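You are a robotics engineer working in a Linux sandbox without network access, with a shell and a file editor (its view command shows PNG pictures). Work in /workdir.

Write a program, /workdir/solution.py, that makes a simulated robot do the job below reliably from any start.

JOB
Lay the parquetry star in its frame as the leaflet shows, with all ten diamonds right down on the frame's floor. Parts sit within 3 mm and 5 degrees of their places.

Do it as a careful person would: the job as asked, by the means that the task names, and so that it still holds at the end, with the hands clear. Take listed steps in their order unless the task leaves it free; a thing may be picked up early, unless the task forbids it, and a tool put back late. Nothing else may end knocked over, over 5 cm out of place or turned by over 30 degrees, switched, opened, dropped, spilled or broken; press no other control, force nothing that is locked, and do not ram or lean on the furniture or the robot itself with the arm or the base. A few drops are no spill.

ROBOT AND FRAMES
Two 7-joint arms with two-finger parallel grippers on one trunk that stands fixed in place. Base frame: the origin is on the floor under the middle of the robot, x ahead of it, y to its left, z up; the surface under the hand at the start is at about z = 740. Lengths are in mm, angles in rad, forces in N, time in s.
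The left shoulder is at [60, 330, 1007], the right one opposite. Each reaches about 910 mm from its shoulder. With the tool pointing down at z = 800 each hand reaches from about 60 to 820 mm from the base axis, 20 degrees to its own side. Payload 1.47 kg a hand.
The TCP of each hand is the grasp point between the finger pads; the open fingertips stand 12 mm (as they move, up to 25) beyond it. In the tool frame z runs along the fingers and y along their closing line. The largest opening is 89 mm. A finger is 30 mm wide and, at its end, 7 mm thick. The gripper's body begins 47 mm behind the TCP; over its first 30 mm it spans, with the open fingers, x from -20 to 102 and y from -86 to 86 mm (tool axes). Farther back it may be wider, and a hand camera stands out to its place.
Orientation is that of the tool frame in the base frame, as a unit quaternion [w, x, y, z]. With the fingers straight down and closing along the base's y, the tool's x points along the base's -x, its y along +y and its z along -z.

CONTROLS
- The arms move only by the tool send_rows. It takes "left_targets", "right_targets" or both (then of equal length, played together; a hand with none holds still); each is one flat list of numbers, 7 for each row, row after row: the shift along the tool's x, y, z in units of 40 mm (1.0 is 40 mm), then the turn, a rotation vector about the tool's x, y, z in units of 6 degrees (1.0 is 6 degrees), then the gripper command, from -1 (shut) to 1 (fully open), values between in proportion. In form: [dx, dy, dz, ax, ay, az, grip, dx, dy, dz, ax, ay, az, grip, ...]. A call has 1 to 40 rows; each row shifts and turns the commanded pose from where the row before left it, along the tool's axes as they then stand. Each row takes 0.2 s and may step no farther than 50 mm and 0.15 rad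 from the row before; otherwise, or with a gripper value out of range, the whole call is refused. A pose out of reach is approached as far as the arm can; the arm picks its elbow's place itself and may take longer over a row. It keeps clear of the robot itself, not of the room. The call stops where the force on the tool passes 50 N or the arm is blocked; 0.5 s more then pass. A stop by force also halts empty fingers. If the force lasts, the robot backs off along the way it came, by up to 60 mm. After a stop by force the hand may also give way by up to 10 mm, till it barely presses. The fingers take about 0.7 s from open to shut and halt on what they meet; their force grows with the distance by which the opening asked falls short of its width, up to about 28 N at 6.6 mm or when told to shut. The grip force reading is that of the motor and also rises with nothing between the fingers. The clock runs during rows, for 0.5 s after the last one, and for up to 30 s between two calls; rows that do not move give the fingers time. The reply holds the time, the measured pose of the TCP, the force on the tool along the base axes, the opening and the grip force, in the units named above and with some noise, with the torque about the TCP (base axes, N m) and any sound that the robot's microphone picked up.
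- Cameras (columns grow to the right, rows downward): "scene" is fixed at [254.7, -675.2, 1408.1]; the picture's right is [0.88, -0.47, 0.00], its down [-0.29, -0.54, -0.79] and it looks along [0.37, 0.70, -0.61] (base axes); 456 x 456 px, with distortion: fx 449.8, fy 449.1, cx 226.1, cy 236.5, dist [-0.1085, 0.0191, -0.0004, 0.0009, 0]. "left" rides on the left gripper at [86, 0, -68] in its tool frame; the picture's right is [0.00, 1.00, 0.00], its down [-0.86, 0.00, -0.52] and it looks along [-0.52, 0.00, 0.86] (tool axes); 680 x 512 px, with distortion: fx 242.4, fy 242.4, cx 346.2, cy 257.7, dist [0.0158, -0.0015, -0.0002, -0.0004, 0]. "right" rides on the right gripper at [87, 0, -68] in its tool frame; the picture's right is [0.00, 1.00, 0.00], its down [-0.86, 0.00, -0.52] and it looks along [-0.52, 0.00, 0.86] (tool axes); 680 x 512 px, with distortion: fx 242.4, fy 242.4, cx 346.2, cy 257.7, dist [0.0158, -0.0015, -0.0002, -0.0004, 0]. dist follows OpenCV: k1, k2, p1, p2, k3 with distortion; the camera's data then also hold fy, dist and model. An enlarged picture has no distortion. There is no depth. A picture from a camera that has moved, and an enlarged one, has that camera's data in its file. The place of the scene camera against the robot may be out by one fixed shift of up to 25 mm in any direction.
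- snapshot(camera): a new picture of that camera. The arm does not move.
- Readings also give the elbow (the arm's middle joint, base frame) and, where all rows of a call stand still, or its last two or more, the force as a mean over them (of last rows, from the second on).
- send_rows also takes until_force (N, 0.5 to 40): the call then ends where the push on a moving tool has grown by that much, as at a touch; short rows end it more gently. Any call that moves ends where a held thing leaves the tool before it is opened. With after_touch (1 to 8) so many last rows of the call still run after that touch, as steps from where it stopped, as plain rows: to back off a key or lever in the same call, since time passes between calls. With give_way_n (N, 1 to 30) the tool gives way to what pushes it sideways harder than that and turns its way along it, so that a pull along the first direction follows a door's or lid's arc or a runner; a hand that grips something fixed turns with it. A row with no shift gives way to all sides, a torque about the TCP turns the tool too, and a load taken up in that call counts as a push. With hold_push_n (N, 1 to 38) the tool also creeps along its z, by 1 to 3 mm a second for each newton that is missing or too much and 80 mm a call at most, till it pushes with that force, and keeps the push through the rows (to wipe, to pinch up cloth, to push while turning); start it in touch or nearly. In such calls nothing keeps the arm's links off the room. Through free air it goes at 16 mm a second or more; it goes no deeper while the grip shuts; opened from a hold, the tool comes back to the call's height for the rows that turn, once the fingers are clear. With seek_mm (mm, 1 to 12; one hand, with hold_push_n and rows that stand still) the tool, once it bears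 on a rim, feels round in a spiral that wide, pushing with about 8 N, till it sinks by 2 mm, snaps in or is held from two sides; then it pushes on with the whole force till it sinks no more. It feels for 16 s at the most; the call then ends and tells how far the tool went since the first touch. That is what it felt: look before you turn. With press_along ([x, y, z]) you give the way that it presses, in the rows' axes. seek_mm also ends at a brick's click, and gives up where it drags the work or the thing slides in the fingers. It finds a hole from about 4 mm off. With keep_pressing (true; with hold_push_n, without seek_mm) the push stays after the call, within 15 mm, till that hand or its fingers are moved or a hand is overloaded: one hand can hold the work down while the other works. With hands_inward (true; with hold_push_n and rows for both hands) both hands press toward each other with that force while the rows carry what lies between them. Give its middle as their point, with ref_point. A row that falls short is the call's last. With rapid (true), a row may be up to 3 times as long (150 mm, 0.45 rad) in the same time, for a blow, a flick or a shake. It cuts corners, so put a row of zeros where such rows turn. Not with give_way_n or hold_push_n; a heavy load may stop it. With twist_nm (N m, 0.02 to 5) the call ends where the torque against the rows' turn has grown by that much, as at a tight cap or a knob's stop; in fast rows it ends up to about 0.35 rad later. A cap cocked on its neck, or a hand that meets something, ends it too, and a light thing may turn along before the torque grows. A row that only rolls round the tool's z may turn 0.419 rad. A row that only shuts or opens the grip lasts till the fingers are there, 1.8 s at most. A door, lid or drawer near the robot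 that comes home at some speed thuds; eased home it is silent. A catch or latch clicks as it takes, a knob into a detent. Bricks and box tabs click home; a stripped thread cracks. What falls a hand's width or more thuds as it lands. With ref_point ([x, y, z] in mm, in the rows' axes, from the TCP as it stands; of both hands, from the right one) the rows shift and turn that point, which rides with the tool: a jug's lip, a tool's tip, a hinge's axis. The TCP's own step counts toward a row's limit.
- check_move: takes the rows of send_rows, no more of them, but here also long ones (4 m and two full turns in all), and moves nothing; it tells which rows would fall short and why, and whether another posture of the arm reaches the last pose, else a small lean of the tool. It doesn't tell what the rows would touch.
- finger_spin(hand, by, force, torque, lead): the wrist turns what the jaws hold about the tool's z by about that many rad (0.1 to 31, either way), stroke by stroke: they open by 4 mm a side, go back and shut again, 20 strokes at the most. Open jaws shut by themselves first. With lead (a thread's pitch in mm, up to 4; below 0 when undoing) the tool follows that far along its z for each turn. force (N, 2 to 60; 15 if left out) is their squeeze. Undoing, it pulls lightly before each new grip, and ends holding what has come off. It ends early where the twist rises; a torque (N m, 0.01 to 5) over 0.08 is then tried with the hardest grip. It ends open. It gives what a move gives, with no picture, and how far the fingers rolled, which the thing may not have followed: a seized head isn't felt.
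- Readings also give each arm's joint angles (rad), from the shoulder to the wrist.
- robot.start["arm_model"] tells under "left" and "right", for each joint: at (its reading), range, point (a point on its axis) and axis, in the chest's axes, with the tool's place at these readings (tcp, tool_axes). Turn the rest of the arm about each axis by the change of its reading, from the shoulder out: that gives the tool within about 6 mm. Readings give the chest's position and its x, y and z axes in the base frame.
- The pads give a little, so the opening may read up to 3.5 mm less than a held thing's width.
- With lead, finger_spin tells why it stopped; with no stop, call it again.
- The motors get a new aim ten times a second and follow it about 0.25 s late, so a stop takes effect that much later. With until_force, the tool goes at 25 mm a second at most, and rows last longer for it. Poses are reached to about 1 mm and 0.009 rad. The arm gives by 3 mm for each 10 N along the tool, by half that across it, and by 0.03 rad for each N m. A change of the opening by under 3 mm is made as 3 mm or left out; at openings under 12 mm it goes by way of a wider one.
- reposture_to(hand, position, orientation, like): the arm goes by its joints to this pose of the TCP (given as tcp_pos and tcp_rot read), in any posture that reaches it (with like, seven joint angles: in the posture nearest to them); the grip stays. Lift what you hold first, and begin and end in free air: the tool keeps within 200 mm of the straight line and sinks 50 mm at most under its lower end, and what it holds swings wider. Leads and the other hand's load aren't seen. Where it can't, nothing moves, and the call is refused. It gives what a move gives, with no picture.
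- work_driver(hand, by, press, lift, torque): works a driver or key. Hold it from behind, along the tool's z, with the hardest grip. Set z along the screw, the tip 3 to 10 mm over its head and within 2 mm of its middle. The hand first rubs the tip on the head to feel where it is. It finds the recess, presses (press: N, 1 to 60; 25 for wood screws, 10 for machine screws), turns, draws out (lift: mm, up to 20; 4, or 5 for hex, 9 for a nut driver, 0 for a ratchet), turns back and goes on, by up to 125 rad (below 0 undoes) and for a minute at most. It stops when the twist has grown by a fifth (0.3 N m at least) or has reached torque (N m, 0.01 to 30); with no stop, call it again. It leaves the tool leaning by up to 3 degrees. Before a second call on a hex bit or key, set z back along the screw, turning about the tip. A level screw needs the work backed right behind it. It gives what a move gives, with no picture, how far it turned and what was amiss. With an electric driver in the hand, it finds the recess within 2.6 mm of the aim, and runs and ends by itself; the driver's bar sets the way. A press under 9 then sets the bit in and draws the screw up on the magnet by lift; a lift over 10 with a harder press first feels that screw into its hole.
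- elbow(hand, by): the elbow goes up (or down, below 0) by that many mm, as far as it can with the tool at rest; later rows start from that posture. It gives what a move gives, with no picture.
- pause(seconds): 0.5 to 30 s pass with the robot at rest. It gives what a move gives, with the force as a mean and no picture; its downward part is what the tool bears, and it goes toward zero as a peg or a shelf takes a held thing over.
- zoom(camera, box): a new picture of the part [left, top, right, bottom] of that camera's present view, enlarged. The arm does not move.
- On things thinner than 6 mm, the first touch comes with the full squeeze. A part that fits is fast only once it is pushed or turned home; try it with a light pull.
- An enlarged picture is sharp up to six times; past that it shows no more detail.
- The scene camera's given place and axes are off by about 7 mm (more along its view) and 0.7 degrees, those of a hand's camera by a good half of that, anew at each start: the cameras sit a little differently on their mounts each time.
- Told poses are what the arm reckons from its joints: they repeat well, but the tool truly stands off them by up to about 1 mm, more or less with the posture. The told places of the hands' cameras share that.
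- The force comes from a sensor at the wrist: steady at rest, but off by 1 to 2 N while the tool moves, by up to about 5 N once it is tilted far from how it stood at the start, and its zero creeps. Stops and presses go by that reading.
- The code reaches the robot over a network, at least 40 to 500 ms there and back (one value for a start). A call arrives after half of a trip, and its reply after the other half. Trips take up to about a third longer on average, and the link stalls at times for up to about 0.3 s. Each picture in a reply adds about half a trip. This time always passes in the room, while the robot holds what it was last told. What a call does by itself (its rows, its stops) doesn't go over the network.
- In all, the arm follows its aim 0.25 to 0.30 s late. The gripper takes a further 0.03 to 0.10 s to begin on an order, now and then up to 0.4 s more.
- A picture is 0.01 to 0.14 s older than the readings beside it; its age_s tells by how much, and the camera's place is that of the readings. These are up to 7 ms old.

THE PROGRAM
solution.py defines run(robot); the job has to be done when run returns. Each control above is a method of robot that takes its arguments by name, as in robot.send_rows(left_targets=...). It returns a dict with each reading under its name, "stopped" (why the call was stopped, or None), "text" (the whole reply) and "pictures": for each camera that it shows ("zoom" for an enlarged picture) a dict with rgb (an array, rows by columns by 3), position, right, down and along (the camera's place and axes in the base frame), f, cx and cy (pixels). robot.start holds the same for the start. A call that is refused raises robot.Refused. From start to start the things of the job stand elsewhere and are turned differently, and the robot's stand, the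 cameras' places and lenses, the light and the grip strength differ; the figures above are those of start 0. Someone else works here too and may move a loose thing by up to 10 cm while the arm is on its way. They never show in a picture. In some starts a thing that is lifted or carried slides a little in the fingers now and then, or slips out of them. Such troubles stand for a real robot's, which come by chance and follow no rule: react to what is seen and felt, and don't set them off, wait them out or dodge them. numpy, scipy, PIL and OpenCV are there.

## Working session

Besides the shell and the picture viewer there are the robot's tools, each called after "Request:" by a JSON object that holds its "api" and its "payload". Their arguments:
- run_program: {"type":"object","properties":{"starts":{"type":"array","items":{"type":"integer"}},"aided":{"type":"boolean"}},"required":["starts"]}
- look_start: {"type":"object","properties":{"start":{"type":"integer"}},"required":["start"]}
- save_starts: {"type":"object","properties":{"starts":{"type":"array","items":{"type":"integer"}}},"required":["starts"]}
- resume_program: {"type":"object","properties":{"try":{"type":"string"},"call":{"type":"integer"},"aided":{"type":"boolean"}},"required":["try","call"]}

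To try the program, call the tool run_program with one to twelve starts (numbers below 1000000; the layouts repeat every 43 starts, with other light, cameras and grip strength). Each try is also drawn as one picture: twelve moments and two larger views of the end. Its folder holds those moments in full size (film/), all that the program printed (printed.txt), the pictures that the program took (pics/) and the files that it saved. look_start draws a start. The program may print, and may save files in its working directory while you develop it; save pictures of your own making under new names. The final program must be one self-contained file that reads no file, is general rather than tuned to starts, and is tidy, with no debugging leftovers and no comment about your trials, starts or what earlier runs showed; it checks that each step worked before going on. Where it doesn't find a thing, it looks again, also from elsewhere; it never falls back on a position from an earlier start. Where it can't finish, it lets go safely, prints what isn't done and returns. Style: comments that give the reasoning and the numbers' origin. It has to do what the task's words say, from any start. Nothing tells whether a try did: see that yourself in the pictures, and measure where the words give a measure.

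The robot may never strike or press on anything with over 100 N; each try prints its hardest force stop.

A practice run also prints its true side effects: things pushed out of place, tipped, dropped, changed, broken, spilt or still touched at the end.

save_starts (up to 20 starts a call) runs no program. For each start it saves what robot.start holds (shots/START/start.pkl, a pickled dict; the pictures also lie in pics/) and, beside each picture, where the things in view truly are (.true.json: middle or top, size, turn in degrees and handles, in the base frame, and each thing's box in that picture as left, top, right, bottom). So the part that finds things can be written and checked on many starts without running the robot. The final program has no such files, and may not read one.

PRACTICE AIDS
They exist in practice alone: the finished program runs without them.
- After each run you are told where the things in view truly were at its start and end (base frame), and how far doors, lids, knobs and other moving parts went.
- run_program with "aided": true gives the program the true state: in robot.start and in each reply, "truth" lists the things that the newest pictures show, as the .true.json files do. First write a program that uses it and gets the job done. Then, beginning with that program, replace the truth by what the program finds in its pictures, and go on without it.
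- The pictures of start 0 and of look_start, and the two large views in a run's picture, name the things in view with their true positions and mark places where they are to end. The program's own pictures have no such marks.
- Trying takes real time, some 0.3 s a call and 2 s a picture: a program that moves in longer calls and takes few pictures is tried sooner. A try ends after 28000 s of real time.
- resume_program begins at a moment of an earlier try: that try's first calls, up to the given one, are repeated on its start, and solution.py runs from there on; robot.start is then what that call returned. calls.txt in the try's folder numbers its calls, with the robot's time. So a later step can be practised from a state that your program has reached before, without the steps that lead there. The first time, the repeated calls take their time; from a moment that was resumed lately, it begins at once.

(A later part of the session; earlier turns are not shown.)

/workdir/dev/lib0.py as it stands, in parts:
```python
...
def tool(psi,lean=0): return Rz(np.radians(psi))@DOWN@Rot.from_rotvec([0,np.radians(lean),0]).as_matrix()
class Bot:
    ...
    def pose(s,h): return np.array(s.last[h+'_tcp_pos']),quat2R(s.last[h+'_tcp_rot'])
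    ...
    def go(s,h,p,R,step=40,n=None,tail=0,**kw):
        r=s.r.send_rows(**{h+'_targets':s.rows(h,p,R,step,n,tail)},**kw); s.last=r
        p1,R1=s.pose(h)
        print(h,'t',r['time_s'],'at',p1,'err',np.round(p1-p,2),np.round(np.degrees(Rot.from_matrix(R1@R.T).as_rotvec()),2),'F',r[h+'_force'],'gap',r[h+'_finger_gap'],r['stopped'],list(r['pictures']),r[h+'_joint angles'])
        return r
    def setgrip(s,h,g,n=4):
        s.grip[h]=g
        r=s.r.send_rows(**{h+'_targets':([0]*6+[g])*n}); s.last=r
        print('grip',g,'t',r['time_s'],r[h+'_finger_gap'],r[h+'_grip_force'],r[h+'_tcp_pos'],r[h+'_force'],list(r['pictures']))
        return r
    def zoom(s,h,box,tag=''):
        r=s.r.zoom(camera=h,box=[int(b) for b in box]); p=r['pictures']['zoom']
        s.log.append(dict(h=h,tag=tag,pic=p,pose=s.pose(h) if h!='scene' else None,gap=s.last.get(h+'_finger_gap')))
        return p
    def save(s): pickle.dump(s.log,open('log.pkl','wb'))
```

```bash
cd /workdir; cat runs/007_start0/printed.txt | cut -c1-330 | head -70; ls runs/007_start0 runs/007_start0/pics
```

```text
left t 1.9 at [420.  149.6 830.6] err [ 0.  -0.4  0.6] [0.07 0.25 0.15] F [-0.2, -0.2, 0.3] gap 88.8 None [] [0.668, 0.012, -0.204, 2.464, 0.003, 0.67, -2.33]
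time_s: 1.9
left_tcp_pos: [420.0, 149.6, 830.6]
left_tcp_rot: [-0.002, -0.175, 0.985, 0.001]
left_force: [-0.2, -0.2, 0.3]
left_moment: [0.01, -0.04, 0.01]
left_finger_gap: 88.8
left_grip_force: 0.1
left_joint angles: [0.668, 0.012, -0.204, 2.464, 0.003, 0.67, -2.33]
left_elbow: [110.2, 304.1, 1298.9]
right_tcp_pos: [437.2, -152.9, 1066.5]
right_tcp_rot: [0.002, 0.0, 1.0, 0.0]
right_force: [-0.1, 0.0, 0.1]
right_moment: [0.0, -0.02, 0.01]
right_finger_gap: 88.8
right_grip_force: 0.1
right_joint angles: [1.501, -0.374, -0.887, 1.972, -0.291, 1.415, -2.445]
right_elbow: [94.7, -409.1, 1291.8]
left joints allow a turn about the tool's z of: [0.698, -5.236]
chest position: [-0.1, 0.1, 1007.0]
chest axes: [[1.0, 0.0, 0.0001], [0.0, 1.0, 0.0], [-0.0001, 0.0, 1.0]]
left t 2.8 at [420.1 150.8 829.3] err [ 0.1  0.8 -0.7] [-0.07 -0.25  0.04] F [-0.2, -0.1, 0.0] gap 88.8 None [] [0.667, 0.007, -0.206, 2.477, 0.003, 0.653, -2.334]
left t 3.8 at [419.8 149.6 830.3] err [-0.2 -0.4  0.3] [-0.07 -0.25  0.04] F [-0.3, -0.2, -0.1] gap 88.8 None [] [0.668, 0.005, -0.204, 2.477, 0.002, 0.656, -2.33]
[419.8 149.7 830.2]
left t 6.4 at [419.9 149.6 830.3] err [-0.3 -0.4  0.3] [0.19 0.27 0.04] F [-0.1, 0.0, -0.2] gap 88.8 None [] [0.668, 0.01, -0.204, 2.468, 0.003, 0.668, -2.33]
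left t 7.3 at [420.9 150.6 829.1] err [ 0.5  0.6 -0.9] [-0.11 -0.02 -0.3 ] F [-0.2, 0.1, 0.0] gap 88.8 None [] [0.667, 0.01, -0.204, 2.473, 0.003, 0.656, -2.339]
left t 8.3 at [420.4 149.4 830.4] err [-0.3 -0.6  0.4] [-0.11 -0.02 -0.3 ] F [-0.1, -0.3, 0.0] gap 88.8 None [] [0.667, 0.009, -0.202, 2.471, 0.003, 0.661, -2.335]
left t 9.6 at [419.6 150.7 774.9] err [-0.4  0.7 -0.1] [0.   0.   0.15] F [0.0, 0.0, -0.1] gap 88.8 None [] [0.653, 0.157, -0.183, 2.499, 0.063, 0.487, -2.372]
grip 1 t 10.5 88.8 0.1 [419.7, 150.7, 775.2] [0.0, 0.1, -0.2] []
left t 14.9 at [420.2 150.3 752.4] err [0.2 0.3 7.4] [0.   0.   0.15] F [-0.1, 0.1, 0.2] gap 88.8 stopped in row 18 (left hand): the force on the tool changed by as much as was asked; the commanded pose now lies on the row's line, as far along as the tool got [] [0.641, 0.23, -0.164, 2.498, 0.093, 0.419, -2.393]
time_s: 14.9 | left_tcp_pos: [420.2, 150.3, 752.4] | left_tcp_rot: [0.0, -0.175, 0.985, 0.0] | left_force: [-0.1, 0.1, 0.2] | left_moment: [0.01, -0.02, 0.0] | left_finger_gap: 88.8 | left_grip_force: 0.0 | left_jo
[420.2 150.3 752.4] [-0.13, 0.04, 0.2]
left t 17.2 at [419.3 150.1 774.8] err [-0.7  0.1 -0.2] [-0.11 -0.02  0.15] F [-0.1, -0.1, 0.0] gap 88.8 None [] [0.646, 0.157, -0.175, 2.501, 0.059, 0.485, -2.367]
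grip 0.4 t 18.4 61.9 0.1 [419.5, 149.9, 774.8] [-0.1, -0.1, 0.1] []
left t 21.4 at [420.1 149.7 760.7] err [ 0.1 -0.3 15.7] [ 0.   0.  -0.3] F [-0.3, 0.0, 0.6] gap 61.9 stopped in row 11 (left hand): the force on the tool changed by as much as was asked; the commanded pose now lies on the row's line, as far along as the tool got [] [0.635, 0.202, -0.162, 2.498, 0.075, 0.443, -2.389]
time_s: 21.4 | left_tcp_pos: [420.1, 149.7, 760.7] | left_tcp_rot: [0.0, -0.171, 0.985, 0.0] | left_force: [-0.3, 0.0, 0.6] | left_moment: [0.02, -0.02, 0.01] | left_finger_gap: 61.9 | left_grip_force: 0.4 | left_j
[420.1 149.6 760.7] [-0.25, -0.04, 0.47]
left t 23.6 at [419.3 151.4 775. ] err [-0.7  1.4  0. ] [0.   0.   0.15] F [0.1, 0.2, -0.1] gap 61.9 None [] [0.637, 0.157, -0.169, 2.501, 0.056, 0.485, -2.368]
grip 0.07 t 24.7 48.0 0.1 [419.1, 150.4, 774.9] [0.1, 0.1, 0.0] []
left t 27.4 at [419.8 150.5 763.3] err [-0.2  0.5 18.3] [0.   0.   0.15] F [0.0, 0.0, 0.1] gap 48.0 stopped in row 10 (left hand): the force on the tool changed by as much as was asked; the commanded pose now lies on the row's line, as far along as the tool got [] [0.632, 0.194, -0.159, 2.499, 0.07, 0.45, -2.377]
time_s: 27.4 | left_tcp_pos: [419.8, 150.5, 763.3] | left_tcp_rot: [0.0, -0.175, 0.985, 0.0] | left_force: [0.0, 0.0, 0.1] | left_moment: [0.0, -0.01, 0.02] | left_finger_gap: 48.0 | left_grip_force: 0.1 | left_joi
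[419.9 150.5 763.3] [-0.08, 0.01, 0.11]
left t 29.6 at [419.3 150.8 775. ] err [-0.7  0.8  0. ] [0.   0.   0.15] F [-0.1, 0.0, -0.1] gap 48.0 None [] [0.634, 0.157, -0.164, 2.501, 0.054, 0.485, -2.365]
grip -0.34 t 30.8 28.8 0.0 [419.4, 150.7, 774.9] [0.0, -0.1, -0.1] []
left t 33.2 at [419.6 150.5 765. ] err [-0.4  0.5 20. ] [0.   0.   0.15] F [0.2, -0.1, 0.4] gap 28.8 stopped in row 9 (left hand): the force on the tool changed by as much as was asked; the commanded pose now lies on the row's line, as far along as the tool got [] [0.628, 0.188, -0.157, 2.501, 0.066, 0.456, -2.374]
time_s: 33.2 | left_tcp_pos: [419.6, 150.5, 765.0] | left_tcp_rot: [0.0, -0.175, 0.985, 0.0] | left_force: [0.2, -0.1, 0.4] | left_moment: [0.02, -0.02, 0.0] | left_finger_gap: 28.8 | left_grip_force: 0.2 | left_jo
[419.6 150.5 765. ] [0.04, 0.0, 0.33]
left t 35.4 at [419.8 150.1 774.7] err [-0.2  0.1 -0.3] [0.   0.   0.15] F [-0.2, -0.1, -0.1] gap 28.8 None [] [0.628, 0.161, -0.159, 2.498, 0.054, 0.487, -2.365]
grip -1 t 36.5 0.0 22.6 [419.9, 150.1, 774.8] [-0.2, -0.2, 0.0] []
left t 39.0 at [420.4 149.6 764.4] err [ 0.4 -0.4 19.4] [0.   0.   0.15] F [0.0, -0.3, 0.6] gap 0.0 stopped in row 9 (left hand): the force on the tool changed by as much as was asked; the commanded pose now lies on the row's line, as far along as the tool got [] [0.623, 0.192, -0.152, 2.496, 0.066, 0.456, -2.374]
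time_s: 39.0 | left_tcp_pos: [420.4, 149.6, 764.4] | left_tcp_rot: [0.0, -0.175, 0.985, 0.0] | left_force: [0.0, -0.3, 0.6] | left_moment: [-0.01, 0.03, 0.01] | left_finger_gap: 0.0 | left_grip_force: 22.1 | left_j
[420.5 149.7 764.4] [-0.06, -0.19, 0.44]
left t 41.6 at [419.5 150.  849.8] err [-0.5  0.  -0.2] [-0.09 -0.13 -0.3 ] F [-0.2, 0.0, 0.1] gap 0.0 None [] [0.618, -0.04, -0.154, 2.457, -0.009, 0.721, -2.325]
{'stopped': None, 'text': 'left hand would fall short: row 3 (row 3: the arm is stretched; short by 14.0 mm and 0.0 rad; no clear posture reaches the last pose from here; it does with the tool turned by [-0.105, -0.244, 0.0] rad about the base axes)', 'left hand would fall short': 'row 3 (row 3: the arm is stretched; short by 14
{'stopped': None, 'text': 'left hand would fall short: row 3 (row 3: joint 7 at its end (1 is at the shoulder); short by 6.0 mm and 0.035 rad; another posture of the arm reaches the last pose)', 'left hand would fall short': 'row 3 (row 3: joint 7 at its end (1 is at the shoulder); short by 6.0 mm and 0.035 rad; another posture 
{'stopped': None, 'text': 'left hand would fall short: row 3 (row 3: joint 7 at its end (1 is at the shoulder); short by 76.0 mm and 0.401 rad; another posture of the arm reaches the last pose)', 'left hand would fall short': 'row 3 (row 3: joint 7 at its end (1 is at the shoulder); short by 76.0 mm and 0.401 rad; another postur
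{'stopped': None, 'text': 'every row is in reach', 'every row is in reach': '', 'pictures': {}}
grip 1 t 44.0 88.8 0.0 [419.7, 149.8, 849.7] [-0.2, 0.1, -0.3] []
left t 46.4 at [647.  134.  930.6] err [-53.    4.  -19.4] [ 1.42 -4.6   2.01] F [0.0, -0.2, -0.1] gap 88.8 None [] [0.286, 1.047, -0.101, 0.524, 0.237, 1.894, -2.67]
left t 48.4 at [640.9 100.4 950.7] err [0.9 0.4 0.7] [-0.1   0.07 -0.03] F [0.1, 0.1, 0.0] gap 88.8 None [] [0.759, 0.319, -0.358, 1.84, -0.22, 0.653, -2.377]
runs/007_start0:
calls.txt
film
film.png
log.pkl
pics
printed.txt
solution.py

runs/007_start0/pics:
000_left.json
000_left.png
000_right.json
000_right.png
000_scene.json
000_scene.png
044_zoom.json
044_zoom.png
045_zoom.json
045_zoom.png
```

View /workdir/runs/007_start0/film.png

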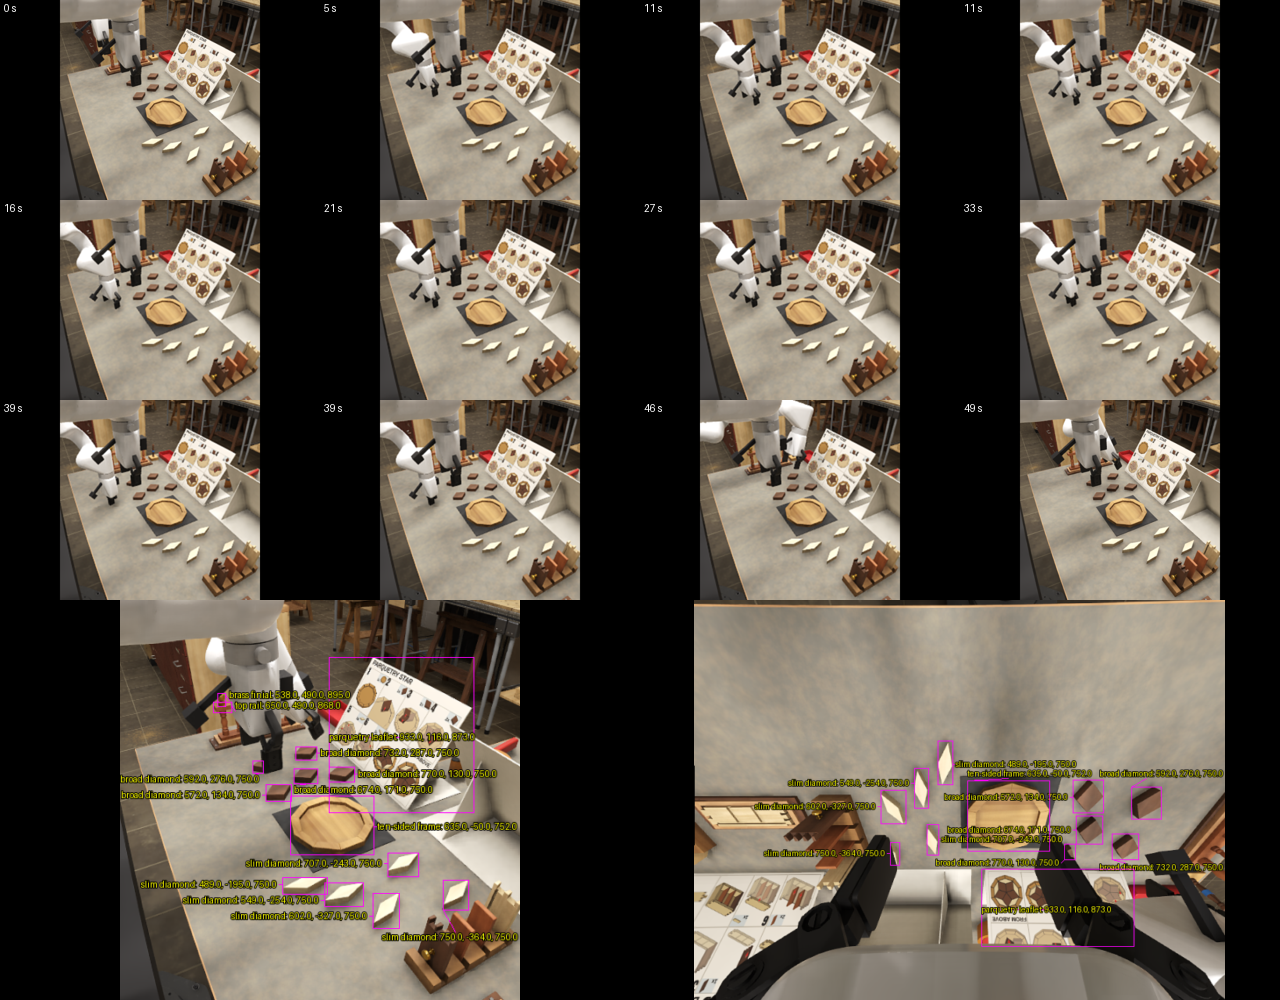

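```bash
cd /workdir; cat > dev/e2.py <<'EOF'
def run(robot):
    b=Bot(robot); h='left'
    b.go(h,[560,50,850],tool(20))
    def raw(rows,tag='',**kw):
        out=[]
        for r in rows: out+=[r[0]/40,r[1]/40,r[2]/40,r[3]/6,r[4]/6,r[5]/6,1]
        b.last=robot.send_rows(left_targets=[float(v) for v in out],**kw)
        p,R=b.pose(h)
        print(tag,np.round(R0.T@(p-p0),2),np.round(np.degrees(Rot.from_matrix(R0.T@R).as_rotvec()),2),b.last['left_joint angles'])
    p0,R0=b.pose(h)
    Z=[0]*6
    raw([Z],'zero');raw([Z]*3,'zero')
    for i in range(14): raw([[.2,0,0,0,0,0],Z],'x%.1f'%(.2*i+.2))
    for i in range(14): raw([[-.2,0,0,0,0,0],Z],'x%.1f'%(2.8-.2*i-.2))
    for i in range(10): raw([[0,0,.2,0,0,0],Z],'z%.1f'%(.2*i+.2))
    raw([[0,0,-2,0,0,0],Z],'back')
    for i in range(12): raw([[0,0,0,0,0,.1],Z],'rz%.1f'%(.1*i+.1))
    raw([[0,0,0,0,0,-1.2],Z],'back')
    for i in range(8):
        raw([[5,0,0,0,0,0],Z,Z,[-5+.2,0,0,0,0,0],Z],'via5 x%.1f'%(.2*i+.2))
    raw([[-1.6,0,0,0,0,0],Z],'back')
    for i in range(8):
        raw([[0,0,-10,0,0,0],Z,Z,[.2,0,10,0,0,0],Z],'viaz x%.1f'%(.2*i+.2))
    raw([[-1.6,0,0,0,0,0],Z],'back')
    for i in range(8):
        raw([[.2,0,0,0,0,0],Z],'force x%.1f'%(.2*i+.2),until_force=10)
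EOF
cat dev/lib0.py dev/e2.py > solution.py
```

```text
(no output)
```

Request:
{"api": "run_program", "payload": {"starts": [0]}}

```text
start 0: the program ran to its end; ended at 105 s after 81 calls; force stops 0; side effects: none; picture: runs/008_start0/film.png
truly, at the start (base frame, mm): broad diamond middle [572.0, 134.0, 750.0], turned -81.0 degrees; broad diamond middle [592.0, 276.0, 750.0], turned -98.0 degrees; broad diamond middle [674.0, 171.0, 750.0], turned -87.0 degrees; broad diamond middle [770.0, 130.0, 750.0], turned -99.0 degrees; broad diamond middle [732.0, 287.0, 750.0], turned -86.0 degrees; slim diamond middle [489.0, -195.0, 750.0], turned -101.0 degrees; slim diamond middle [549.0, -254.0, 750.0], turned -88.0 degrees; slim diamond middle [602.0, -327.0, 750.0], turned -67.0 degrees; slim diamond middle [707.0, -243.0, 750.0], turned -83.0 degrees; slim diamond middle [750.0, -364.0, 750.0], turned -75.0 degrees; brass finial middle [538.0, 490.0, 895.0], turned -180.0 degrees; ten-sided frame middle [635.0, -50.0, 752.0], turned -90.0 degrees; spindle middle [584.0, 490.0, 816.0], turned -180.0 degrees; top rail middle [650.0, 490.0, 868.0], turned 180.0 degrees; drawer front middle [585.0, -465.0, 808.0], turned 0.0 degrees; spindle middle [628.0, 490.0, 816.0], turned 180.0 degrees
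truly, at the end (base frame, mm): broad diamond middle [572.0, 134.0, 750.0], turned -81.0 degrees; broad diamond middle [592.0, 276.0, 750.0], turned -98.0 degrees; broad diamond middle [674.0, 171.0, 750.0], turned -87.0 degrees; broad diamond middle [770.0, 130.0, 750.0], turned -99.0 degrees; broad diamond middle [732.0, 287.0, 750.0], turned -86.0 degrees; slim diamond middle [489.0, -195.0, 750.0], turned -101.0 degrees; slim diamond middle [549.0, -254.0, 750.0], turned -88.0 degrees; slim diamond middle [602.0, -327.0, 750.0], turned -67.0 degrees; slim diamond middle [707.0, -243.0, 750.0], turned -83.0 degrees; slim diamond middle [750.0, -364.0, 750.0], turned -75.0 degrees; ten-sided frame middle [635.0, -50.0, 752.0], turned -90.0 degrees; parquetry leaflet middle [933.0, 116.0, 873.0], turned -91.0 degrees; drawer front middle [585.0, -465.0, 808.0], turned 0.0 degrees; spindle middle [584.0, 490.0, 816.0], turned -180.0 degrees; brass finial middle [538.0, 490.0, 895.0], turned -180.0 degrees; spindle middle [628.0, 490.0, 816.0], turned 180.0 degrees
.11] [0.672, 0.475, -0.187, 1.761, 0.106, 0.916, -2.351]
via5 x0.4 [ 0.68 -0.39  1.3 ] [0.   0.   0.11] [0.672, 0.473, -0.183, 1.763, 0.105, 0.915, -2.347]
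via5 x0.6 [ 0.51 -0.24  1.1 ] [0.   0.   0.11] [0.698, 0.475, -0.216, 1.763, 0.124, 0.918, -2.361]
via5 x0.8 [ 1.08 -0.03  1.1 ] [0.   0.   0.11] [0.696, 0.473, -0.213, 1.765, 0.122, 0.916, -2.36]
via5 x1.0 [ 0.93 -0.51  1.2 ] [0.   0.   0.11] [0.695, 0.475, -0.211, 1.763, 0.12, 0.916, -2.358]
via5 x1.2 [ 0.61 -0.2   1.1 ] [0.   0.   0.11] [0.691, 0.473, -0.209, 1.763, 0.119, 0.916, -2.358]
via5 x1.4 [ 1.05 -0.25  1.2 ] [0.   0.   0.11] [0.691, 0.473, -0.206, 1.765, 0.117, 0.916, -2.356]
via5 x1.6 [ 1.71 -0.01  0.7 ] [0.   0.   0.11] [0.689, 0.469, -0.204, 1.768, 0.115, 0.915, -2.354]
back [ 0.07 -0.19  0.9 ] [0.   0.   0.11] [0.686, 0.475, -0.204, 1.761, 0.117, 0.916, -2.358]
viaz x0.2 [ 0.29 -0.21  1.1 ] [0.   0.   0.11] [0.682, 0.475, -0.199, 1.761, 0.113, 0.916, -2.354]
viaz x0.4 [ 0.57 -0.11  1.2 ] [0.   0.   0.11] [0.679, 0.473, -0.194, 1.763, 0.112, 0.915, -2.353]
viaz x0.6 [0.63 0.02 1.2 ] [0.   0.   0.11] [0.675, 0.471, -0.19, 1.765, 0.108, 0.915, -2.351]
viaz x0.8 [ 0.64 -0.3   1.6 ] [0.   0.   0.11] [0.672, 0.473, -0.185, 1.763, 0.105, 0.915, -2.349]
viaz x1.0 [1.1  0.19 1.5 ] [0.   0.   0.11] [0.7, 0.473, -0.218, 1.766, 0.124, 0.915, -2.361]
viaz x1.2 [1.13 0.41 1.1 ] [0.   0.   0.11] [0.696, 0.473, -0.213, 1.766, 0.122, 0.915, -2.36]
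viaz x1.4 [1.09 0.51 1.2 ] [0.   0.   0.11] [0.693, 0.471, -0.209, 1.768, 0.119, 0.915, -2.358]
viaz x1.6 [1.44 0.42 0.8 ] [0.   0.   0.11] [0.689, 0.469, -0.204, 1.768, 0.115, 0.915, -2.356]
back [-0.25 -0.2   1.7 ] [0.   0.   0.11] [0.686, 0.475, -0.204, 1.763, 0.117, 0.915, -2.358]
force x0.2 [-0.12 -0.26  1.6 ] [0.   0.   0.11] [0.686, 0.475, -0.204, 1.763, 0.117, 0.915, -2.358]
force x0.4 [-0.12 -0.26  1.6 ] [0.   0.   0.11] [0.686, 0.475, -0.204, 1.763, 0.117, 0.915, -2.358]
force x0.6 [ 0.81 -0.77  1.5 ] [0.   0.   0.11] [0.688, 0.475, -0.204, 1.763, 0.117, 0.915, -2.356]
force x0.8 [ 0.69 -0.71  1.5 ] [0.   0.   0.11] [0.688, 0.475, -0.204, 1.763, 0.117, 0.915, -2.356]
force x1.0 [0.95 0.03 1.4 ] [ 0.02 -0.11  0.11] [0.688, 0.471, -0.204, 1.766, 0.115, 0.913, -2.356]
force x1.2 [1.04 0.06 1.5 ] [0.   0.   0.11] [0.688, 0.471, -0.204, 1.766, 0.115, 0.913, -2.356]
force x1.4 [1.04 0.06 1.5 ] [0.   0.   0.11] [0.688, 0.471, -0.204, 1.766, 0.115, 0.913, -2.356]
force x1.6 [1.04 0.06 1.5 ] [0.   0.   0.11] [0.688, 0.471, -0.204, 1.766, 0.115, 0.913, -2.356]
```

```bash
cd /workdir; cat $(ls -d runs/*| tail -1)/printed.txt | cut -c1-130
```

```text
left t 2.9 at [560.1  50.4 851.4] err [0.1 0.4 1.4] [0.   0.   0.15] F [-0.4, 0.1, -0.1] gap 88.8 None [] [0.677, 0.471, -0.192, 1
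zero [ 0.07 -0.19  1.1 ] [0. 0. 0.] [0.677, 0.473, -0.192, 1.763, 0.11, 0.915, -2.353]
zero [ 0.03 -0.09  1.  ] [0. 0. 0.] [0.677, 0.473, -0.192, 1.763, 0.11, 0.915, -2.353]
x0.2 [ 0.13 -0.06  1.  ] [0. 0. 0.] [0.677, 0.473, -0.192, 1.763, 0.11, 0.915, -2.353]
x0.4 [ 0.03 -0.09  1.1 ] [0. 0. 0.] [0.677, 0.473, -0.192, 1.763, 0.11, 0.915, -2.353]
x0.6 [ 0.03 -0.09  1.  ] [0. 0. 0.] [0.677, 0.473, -0.192, 1.763, 0.11, 0.915, -2.353]
x0.8 [ 0.97 -0.6   1.3 ] [0. 0. 0.] [0.679, 0.473, -0.192, 1.763, 0.11, 0.915, -2.351]
x1.0 [ 0.84 -0.54  1.3 ] [0. 0. 0.] [0.677, 0.473, -0.192, 1.763, 0.11, 0.915, -2.351]
x1.2 [1.45 0.11 1.1 ] [0. 0. 0.] [0.679, 0.469, -0.192, 1.768, 0.108, 0.913, -2.351]
x1.4 [1.45 0.11 1.2 ] [0. 0. 0.] [0.679, 0.469, -0.192, 1.768, 0.108, 0.913, -2.351]
x1.6 [1.45 0.11 1.2 ] [0. 0. 0.] [0.679, 0.469, -0.192, 1.768, 0.108, 0.913, -2.351]
x1.8 [1.45 0.11 1.2 ] [0. 0. 0.] [0.679, 0.469, -0.192, 1.768, 0.108, 0.913, -2.351]
x2.0 [1.45 0.11 1.2 ] [0. 0. 0.] [0.679, 0.469, -0.192, 1.768, 0.108, 0.913, -2.351]
x2.2 [ 2.21 -0.79  1.2 ] [0. 0. 0.] [0.679, 0.469, -0.19, 1.768, 0.108, 0.913, -2.349]
x2.4 [ 2.08 -0.73  1.3 ] [0. 0. 0.] [0.679, 0.469, -0.192, 1.768, 0.108, 0.913, -2.349]
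x2.6 [ 2.08 -0.73  1.3 ] [0. 0. 0.] [0.679, 0.469, -0.192, 1.768, 0.108, 0.913, -2.349]
x2.8 [2.96 0.34 1.3 ] [0. 0. 0.] [0.681, 0.466, -0.192, 1.773, 0.108, 0.911, -2.349]
x2.6 [2.87 0.31 1.4 ] [0. 0. 0.] [0.681, 0.468, -0.192, 1.772, 0.108, 0.911, -2.349]
x2.4 [2.87 0.31 1.4 ] [0. 0. 0.] [0.681, 0.468, -0.192, 1.772, 0.108, 0.911, -2.349]
x2.2 [ 2.1  -0.51  1.2 ] [0. 0. 0.] [0.679, 0.469, -0.19, 1.768, 0.108, 0.913, -2.349]
x2.0 [ 2.1  -0.51  1.1 ] [0. 0. 0.] [0.679, 0.469, -0.19, 1.768, 0.108, 0.913, -2.349]
x1.8 [ 2.1  -0.51  1.2 ] [0. 0. 0.] [0.679, 0.469, -0.19, 1.768, 0.108, 0.913, -2.349]
x1.6 [1.36 0.07 1.3 ] [0. 0. 0.] [0.677, 0.469, -0.19, 1.768, 0.108, 0.913, -2.351]
x1.4 [1.36 0.07 1.3 ] [0. 0. 0.] [0.677, 0.469, -0.19, 1.768, 0.108, 0.913, -2.351]
x1.2 [1.36 0.07 1.3 ] [0. 0. 0.] [0.677, 0.469, -0.19, 1.768, 0.108, 0.913, -2.351]
x1.0 [1.36 0.07 1.3 ] [0. 0. 0.] [0.677, 0.469, -0.19, 1.768, 0.108, 0.913, -2.351]
x0.8 [1.36 0.07 1.3 ] [0. 0. 0.] [0.677, 0.469, -0.19, 1.768, 0.108, 0.913, -2.351]
x0.6 [ 0.59 -0.74  1.4 ] [0. 0. 0.] [0.677, 0.473, -0.19, 1.763, 0.108, 0.915, -2.351]
x0.4 [-0.03  0.09  1.4 ] [0. 0. 0.] [0.675, 0.473, -0.19, 1.763, 0.108, 0.915, -2.353]
x0.2 [0.09 0.03 1.4 ] [0. 0. 0.] [0.675, 0.473, -0.19, 1.763, 0.108, 0.915, -2.353]
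x-0.0 [0.09 0.03 1.4 ] [0. 0. 0.] [0.675, 0.473, -0.19, 1.763, 0.108, 0.915, -2.353]
z0.2 [0.09 0.03 1.4 ] [0. 0. 0.] [0.675, 0.473, -0.19, 1.763, 0.108, 0.915, -2.353]
z0.4 [0.09 0.03 1.4 ] [0. 0. 0.] [0.675, 0.473, -0.19, 1.763, 0.108, 0.915, -2.353]
z0.6 [0.09 0.03 1.4 ] [0. 0. 0.] [0.675, 0.473, -0.19, 1.763, 0.108, 0.915, -2.353]
z0.8 [-0.03  0.09  2.5 ] [0. 0. 0.] [0.675, 0.475, -0.19, 1.763, 0.11, 0.913, -2.353]
z1.0 [0.  0.  2.4] [0. 0. 0.] [0.675, 0.475, -0.19, 1.763, 0.11, 0.913, -2.353]
z1.2 [-0.03  0.09  2.4 ] [0. 0. 0.] [0.675, 0.475, -0.19, 1.763, 0.11, 0.913, -2.353]
z1.4 [-0.03  0.09  2.4 ] [0. 0. 0.] [0.675, 0.475, -0.19, 1.763, 0.11, 0.913, -2.353]
z1.6 [0.  0.  2.4] [0. 0. 0.] [0.675, 0.475, -0.19, 1.763, 0.11, 0.913, -2.353]
z1.8 [ 0.03 -0.09  3.5 ] [0. 0. 0.] [0.675, 0.476, -0.19, 1.765, 0.11, 0.911, -2.353]
z2.0 [ 0.07 -0.19  3.4 ] [0. 0. 0.] [0.675, 0.476, -0.19, 1.765, 0.11, 0.911, -2.353]
back [ 0.07 -0.19  1.4 ] [0. 0. 0.] [0.674, 0.473, -0.19, 1.763, 0.108, 0.915, -2.353]
rz0.1 [ 0.07 -0.19  1.5 ] [0. 0. 0.] [0.674, 0.473, -0.19, 1.763, 0.108, 0.915, -2.353]
rz0.2 [ 0.07 -0.19  1.5 ] [0. 0. 0.] [0.674, 0.473, -0.19, 1.763, 0.108, 0.915, -2.353]
rz0.3 [ 0.07 -0.19  1.5 ] [0.   0.   0.56] [0.674, 0.473, -0.188, 1.763, 0.106, 0.915, -2.36]
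rz0.4 [ 0.07 -0.19  1.5 ] [0.   0.   0.56] [0.674, 0.473, -0.188, 1.763, 0.106, 0.915, -2.36]
rz0.5 [ 0.07 -0.19  1.5 ] [0.   0.   0.56] [0.674, 0.473, -0.188, 1.763, 0.106, 0.915, -2.36]
rz0.6 [ 0.07 -0.19  1.5 ] [0.   0.   0.56] [0.674, 0.473, -0.188, 1.763, 0.106, 0.915, -2.36]
rz0.7 [ 0.07 -0.19  1.5 ] [0.   0.   0.56] [0.674, 0.473, -0.188, 1.763, 0.106, 0.915, -2.36]
rz0.8 [ 0.07 -0.19  1.5 ] [0.   0.   1.04] [0.672, 0.473, -0.187, 1.763, 0.106, 0.915, -2.368]
rz0.9 [ 0.07 -0.19  1.5 ] [0.   0.   1.04] [0.672, 0.473, -0.187, 1.763, 0.106, 0.915, -2.368]
rz1.0 [ 0.07 -0.19  1.5 ] [0.   0.   1.04] [0.672, 0.473, -0.187, 1.763, 0.106, 0.915, -2.368]
rz1.1 [ 0.07 -0.19  1.5 ] [0.   0.   1.04] [0.672, 0.473, -0.187, 1.763, 0.106, 0.915, -2.368]
rz1.2 [ 0.07 -0.19  1.5 ] [0.   0.   1.04] [0.672, 0.473, -0.187, 1.763, 0.106, 0.915, -2.368]
back [ 0.07 -0.19  1.5 ] [0.   0.   0.11] [0.674, 0.473, -0.188, 1.763, 0.108, 0.915, -2.351]
via5 x0.2 [ 0.11 -0.6   1.6 ] [0.   0.   0.11] [0.672, 0.475, -0.187, 1.761, 0.106, 0.916, -2.351]
via5 x0.4 [ 0.68 -0.39  1.3 ] [0.   0.   0.11] [0.672, 0.473, -0.183, 1.763, 0.105, 0.915, -2.347]
via5 x0.6 [ 0.51 -0.24  1.1 ] [0.   0.   0.11] [0.698, 0.475, -0.216, 1.763, 0.124, 0.918, -2.361]
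via5 x0.8 [ 1.08 -0.03  1.1 ] [0.   0.   0.11] [0.696, 0.473, -0.213, 1.765, 0.122, 0.916, -2.36]
via5 x1.0 [ 0.93 -0.51  1.2 ] [0.   0.   0.11] [0.695, 0.475, -0.211, 1.763, 0.12, 0.916, -2.358]
via5 x1.2 [ 0.61 -0.2   1.1 ] [0.   0.   0.11] [0.691, 0.473, -0.209, 1.763, 0.119, 0.916, -2.358]
via5 x1.4 [ 1.05 -0.25  1.2 ] [0.   0.   0.11] [0.691, 0.473, -0.206, 1.765, 0.117, 0.916, -2.356]
via5 x1.6 [ 1.71 -0.01  0.7 ] [0.   0.   0.11] [0.689, 0.469, -0.204, 1.768, 0.115, 0.915, -2.354]
back [ 0.07 -0.19  0.9 ] [0.   0.   0.11] [0.686, 0.475, -0.204, 1.761, 0.117, 0.916, -2.358]
viaz x0.2 [ 0.29 -0.21  1.1 ] [0.   0.   0.11] [0.682, 0.475, -0.199, 1.761, 0.113, 0.916, -2.354]
viaz x0.4 [ 0.57 -0.11  1.2 ] [0.   0.   0.11] [0.679, 0.473, -0.194, 1.763, 0.112, 0.915, -2.353]
viaz x0.6 [0.63 0.02 1.2 ] [0.   0.   0.11] [0.675, 0.471, -0.19, 1.765, 0.108, 0.915, -2.351]
viaz x0.8 [ 0.64 -0.3   1.6 ] [0.   0.   0.11] [0.672, 0.473, -0.185, 1.763, 0.105, 0.915, -2.349]
viaz x1.0 [1.1  0.19 1.5 ] [0.   0.   0.11] [0.7, 0.473, -0.218, 1.766, 0.124, 0.915, -2.361]
viaz x1.2 [1.13 0.41 1.1 ] [0.   0.   0.11] [0.696, 0.473, -0.213, 1.766, 0.122, 0.915, -2.36]
viaz x1.4 [1.09 0.51 1.2 ] [0.   0.   0.11] [0.693, 0.471, -0.209, 1.768, 0.119, 0.915, -2.358]
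viaz x1.6 [1.44 0.42 0.8 ] [0.   0.   0.11] [0.689, 0.469, -0.204, 1.768, 0.115, 0.915, -2.356]
back [-0.25 -0.2   1.7 ] [0.   0.   0.11] [0.686, 0.475, -0.204, 1.763, 0.117, 0.915, -2.358]
force x0.2 [-0.12 -0.26  1.6 ] [0.   0.   0.11] [0.686, 0.475, -0.204, 1.763, 0.117, 0.915, -2.358]
force x0.4 [-0.12 -0.26  1.6 ] [0.   0.   0.11] [0.686, 0.475, -0.204, 1.763, 0.117, 0.915, -2.358]
force x0.6 [ 0.81 -0.77  1.5 ] [0.   0.   0.11] [0.688, 0.475, -0.204, 1.763, 0.117, 0.915, -2.356]
force x0.8 [ 0.69 -0.71  1.5 ] [0.   0.   0.11] [0.688, 0.475, -0.204, 1.763, 0.117, 0.915, -2.356]
force x1.0 [0.95 0.03 1.4 ] [ 0.02 -0.11  0.11] [0.688, 0.471, -0.204, 1.766, 0.115, 0.913, -2.356]
force x1.2 [1.04 0.06 1.5 ] [0.   0.   0.11] [0.688, 0.471, -0.204, 1.766, 0.115, 0.913, -2.356]
force x1.4 [1.04 0.06 1.5 ] [0.   0.   0.11] [0.688, 0.471, -0.204, 1.766, 0.115, 0.913, -2.356]
force x1.6 [1.04 0.06 1.5 ] [0.   0.   0.11] [0.688, 0.471, -0.204, 1.766, 0.115, 0.913, -2.356]
```

```bash
cd /workdir; cat > dev/lib1.py <<'EOF'
class Bot2(Bot):
    def __init__(s,robot):
        Bot.__init__(s,robot); s.cmd={h:Bot.pose(s,h) for h in ('left','right')}
    def go(s,h,p,R,step=40,n=None,tail=0,**kw):
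        p0,R0=s.cmd[h]; p=np.array(p,float)
        rv=Rot.from_matrix(R0.T@R).as_rotvec()
        n=n or int(max(1,np.ceil(np.linalg.norm(p-p0)/step),np.ceil(np.linalg.norm(rv)/0.14)))
        out=[];Rc=R0
        for i in range(n):
            out+=list(Rc.T@(p-p0)/n/40)+list(np.degrees(rv/n)/6)+[s.grip[h]]
            Rc=Rc@Rot.from_rotvec(rv/n).as_matrix()
        out+=([0]*6+[s.grip[h]])*tail
        r=s.r.send_rows(**{h+'_targets':[float(v) for v in out]},**kw); s.last=r
        p1,R1=s.pose(h)
        s.cmd[h]=(p,R) if not r['stopped'] and np.linalg.norm(p1-p)<2.5 else (p1,R1)
        print(h,'t',r['time_s'],'at',p1,'err',np.round(p1-p,2),np.round(np.degrees(Rot.from_matrix(R1@R.T).as_rotvec()),2),'F',r[h+'_force'],'gap',r[h+'_finger_gap'],r['stopped'])
        return r
    def look(s,h,pts,tag=''):
        p,R=s.pose(h); c=p+R@[86.5,0,-68]
        A=np.array([[0,1,0],[-.855,0,-.519],[-.519,0,.855]])@R.T
        q=(np.array(pts)-c)@A.T; u=q[:,:2]/q[:,2:]*242.4+[346,258]
        lo=np.maximum(u.min(0)-12,0); hi=np.minimum(u.max(0)+12,[680,512])
        return s.zoom(h,[lo[0],lo[1],hi[0],hi[1]],tag)
    def snap(s,h,tag=''):
        p=s.r.snapshot(camera=h)['pictures'][h]
        s.log.append(dict(h=h,tag=tag,pic=p,pose=s.pose(h),gap=s.last.get(h+'_finger_gap')))
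def ring(c,r,z): return [[c[0]+r*np.cos(a),c[1]+r*np.sin(a),z] for a in np.arange(10)*np.pi/5]
def G(gap): return gap/44.4-1
EOF
cat > dev/e3.py <<'EOF'
def run(robot):
    b=Bot2(robot); T=robot.start['truth']
    F=np.array([585.,0.])
    b.go('right',[380,-330,950],tool(-20))
    for h,sg in (('left',1),('right',-1)):
        for psi,z,lean,off in [(0,900,0,40),(50,850,0,40),(100,850,0,40),(140,900,0,40),(60,880,15,-10),(20,880,-20,100)]:
            R=tool(sg*psi,lean); p=np.r_[F,z]-off*tool(sg*psi)[:,0]*(0.5)
            b.go(h,p,R,tail=2)
            b.look(h,ring(F,105,761)+ring(F,105,743),'cal')
        b.go(h,[380,330*sg,950],tool(20*sg))
    B=[t for t in T if t['name']=='broad diamond']; S=[t for t in T if t['name']=='slim diamond']
    def job(h,t,slot,chir,psi_place,half,width):
        th=t['yaw']+90; c=np.array(t['centre'][:2]); sg=1 if h=='left' else -1
        psi=((th+chir*half)*sg+30)%180-30; psi*=sg
        tip={47:23.3,29:25}[width]
        b.grip[h]=G(width+22)
        b.go(h,np.r_[c,830],tool(psi),tail=2)
        b.look(h,ring(c,60,750),'before')
        b.go(h,np.r_[c,760-8+tip],tool(psi),step=15,tail=2)
        b.look(h,ring(c,60,750),'atgrip')
        b.setgrip(h,-1,1)
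        b.look(h,ring(c,60,750),'gripped')
        b.go(h,np.r_[c,812],tool(psi),step=15)
        b.go(h,np.r_[slot,812],tool(psi_place),step=25,tail=2)
        b.snap(h,'hover')
        b.look(h,ring(slot,65,770),'hover')
        b.go(h,np.r_[slot,775],tool(psi_place),step=1.5,until_force=3)
        b.look(h,ring(slot,65,760),'down')
        b.setgrip(h,G(width+8),2)
        b.go(h,np.r_[slot,850],tool(psi_place),tail=2)
        b.look(h,ring(F,105,761),'after')
    def P(r,a): return F+r*np.array([np.cos(np.radians(a)),np.sin(np.radians(a))])
    B.sort(key=lambda t:t['centre'][0]); S.sort(key=lambda t:t['centre'][0])
    job('left',B[0],P(40.45,-36),1,0,36,47)
    job('left',B[1],P(40.45,36),1,72,36,47)
    job('left',B[2],P(40.45,108),1,144,36,47)
    b.go('left',[380,330,950],tool(20))
    job('right',S[1],P(65.45,0),-1,-108,18,29)
    b.save()
EOF
cat dev/lib0.py dev/lib1.py dev/e3.py > solution.py
```

```text
(no output)
```

Request:
{"api": "run_program", "payload": {"starts": [5], "aided": true}}

```text
start 5: the program ran to its end; ended at 116 s after 88 calls; force stops 0; side effects: none; picture: runs/009_start5/film.png
truly, at the start (base frame, mm): broad diamond middle [510.0, 183.0, 750.0], turned -89.0 degrees; broad diamond middle [492.0, 294.0, 750.0], turned -99.0 degrees; broad diamond middle [620.0, 223.0, 750.0], turned -90.0 degrees; broad diamond middle [720.0, 180.0, 750.0], turned -99.0 degrees; broad diamond middle [720.0, 268.0, 750.0], turned -89.0 degrees; slim diamond middle [469.0, -157.0, 750.0], turned -92.0 degrees; slim diamond middle [437.0, -321.0, 750.0], turned -43.0 degrees; slim diamond middle [654.0, -232.0, 750.0], turned -89.0 degrees; slim diamond middle [691.0, -149.0, 750.0], turned -87.0 degrees;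 slim diamond middle [677.0, -287.0, 750.0], turned 100.0 degrees; brass finial middle [488.0, 540.0, 895.0], turned -180.0 degrees; ten-sided frame middle [585.0, 0.0, 752.0], turned -90.0 degrees; drawer front middle [535.0, -415.0, 808.0], turned 0.0 degrees; top rail middle [600.0, 540.0, 868.0], turned 180.0 degrees; spindle middle [534.0, 540.0, 816.0], turned -180.0 degrees; divider middle [595.0, -415.0, 800.0], turned 0.0 degrees
truly, at the end (base frame, mm): broad diamond middle [618.0, 24.0, 761.0], turned -54.0 degrees; broad diamond middle [617.0, -23.0, 761.0], turned -126.0 degrees; broad diamond middle [572.0, 39.0, 761.0], turned 18.0 degrees; broad diamond middle [720.0, 180.0, 750.0], turned -99.0 degrees; broad diamond middle [720.0, 268.0, 750.0], turned -89.0 degrees; slim diamond middle [650.0, 0.0, 761.0], turned 180.0 degrees; slim diamond middle [437.0, -321.0, 750.0], turned -43.0 degrees; slim diamond middle [654.0, -232.0, 750.0], turned -89.0 degrees; slim diamond middle [691.0, -149.0, 750.0], turned -87.0 degrees; slim diamond middle [677.0, -287.0, 750.0], turned 100.0 degrees; ten-sided frame middle [585.0, 0.0, 752.0], turned -90.0 degrees; brass finial middle [488.0, 540.0, 895.0], turned -180.0 degrees; parquetry leaflet middle [881.0, 158.0, 873.0], turned -89.0 degrees; spindle middle [534.0, 540.0, 816.0], turned -180.0 degrees; top rail middle [600.0, 540.0, 868.0], turned 180.0 degrees; spindle middle [578.0, 540.0, 816.0], turned 180.0 degrees
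[-0.1, 0.1, 0.1] gap 46.8 stopped in row 20 (left hand): the force on the tool changed by as much as was asked; the commanded pose now lies on the row's line, as far along as the tool got
grip 0.23873873873873874 t 75.0 54.9 0.0 [617.8, 24.1, 785.1] [-0.1, 0.3, -0.2] []
left t 76.4 at [617.5  23.7 849.8] err [-0.22 -0.08 -0.2 ] [-0.43  0.4  -0.14] F [-0.2, 0.5, -0.2] gap 54.9 None
left t 78.8 at [619.6 223.2 829.1] err [-0.4  0.2 -0.9] [-0.54  0.19  0.  ] F [-0.1, 0.2, -0.2] gap 68.8 None
left t 80.7 at [619.4 222.9 774.3] err [-0.6 -0.1 -1. ] [-0.43  0.22  0.  ] F [-0.2, 0.3, -0.2] gap 68.8 None
grip -1 t 82.6 47.1 28.0 [619.4, 222.9, 774.5] [-0.2, 0.1, -0.5] []
left t 84.1 at [619.3 223.2 810.9] err [-0.7  0.2 -1.1] [-0.25  0.4   0.  ] F [-0.1, 0.2, -0.3] gap 47.1 None
left t 87.9 at [572.7  38.4 812.1] err [ 0.2  -0.07  0.1 ] [-0.37  0.36 -0.11] F [-0.6, 0.2, -0.6] gap 47.1 None
left t 92.8 at [572.5  38.1 786. ] err [-0.   -0.37 11.  ] [-0.37  0.36 -0.11] F [-0.3, 0.2, 0.2] gap 47.1 stopped in row 20 (left hand): the force on the tool changed by as much as was asked; the commanded pose now lies on the row's line, as far along as the tool got
grip 0.23873873873873874 t 94.2 54.9 0.0 [572.5, 38.1, 786.0] [0.0, -0.2, -0.2] []
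left t 95.6 at [572.   38.5 849.7] err [-0.5   0.03 -0.3 ] [ 0.07 -0.14 -0.11] F [-0.2, 0.4, 0.0] gap 55.2 None
left t 99.8 at [379.4 329.7 949.2] err [-0.6 -0.3 -0.8] [ 0.15 -0.21  0.04] F [-0.4, 0.0, -0.4] gap 54.9 None
right t 102.0 at [ 469.5 -157.3  830. ] err [ 0.5 -0.3  0. ] [-0.09  0.13  0.19] F [-0.4, -0.2, 0.1] gap 50.8 None
right t 103.9 at [ 469.3 -157.8  777.3] err [ 0.3 -0.8  0.3] [-0.09  0.13  0.19] F [-0.2, -0.2, 0.2] gap 50.8 None
grip -1 t 105.3 28.8 27.7 [469.3, -157.9, 777.4] [-0.2, -0.2, 0.4] []
right t 106.6 at [ 470.1 -158.2  812.9] err [ 1.1 -1.2  0.9] [-0.09  0.13  0.08] F [0.1, -0.2, -0.2] gap 28.8 None
right t 109.8 at [ 6.502e+02 -7.000e-01  8.118e+02] err [-0.25 -0.7  -0.2 ] [ 0.07 -0.09  0.34] F [-0.5, -0.2, 0.1] gap 28.8 None
right t 113.5 at [ 6.502e+02 -2.000e-01  7.958e+02] err [-0.25 -0.2  20.8 ] [0.09 0.07 0.34] F [-0.6, -0.1, 0.8] gap 28.8 stopped in row 14 (right hand): the force on the tool changed by as much as was asked; the commanded pose now lies on the row's line, as far along as the tool got
grip -0.16666666666666663 t 114.8 36.9 0.1 [650.1, -0.2, 795.8] [-0.4, -0.1, 0.3] []
right t 115.8 at [651.2  -1.7 846.5] err [ 0.75 -1.7  -3.5 ] [ 0.09  0.07 -0.07] F [-0.2, -0.3, -0.4] gap 36.9 None
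```

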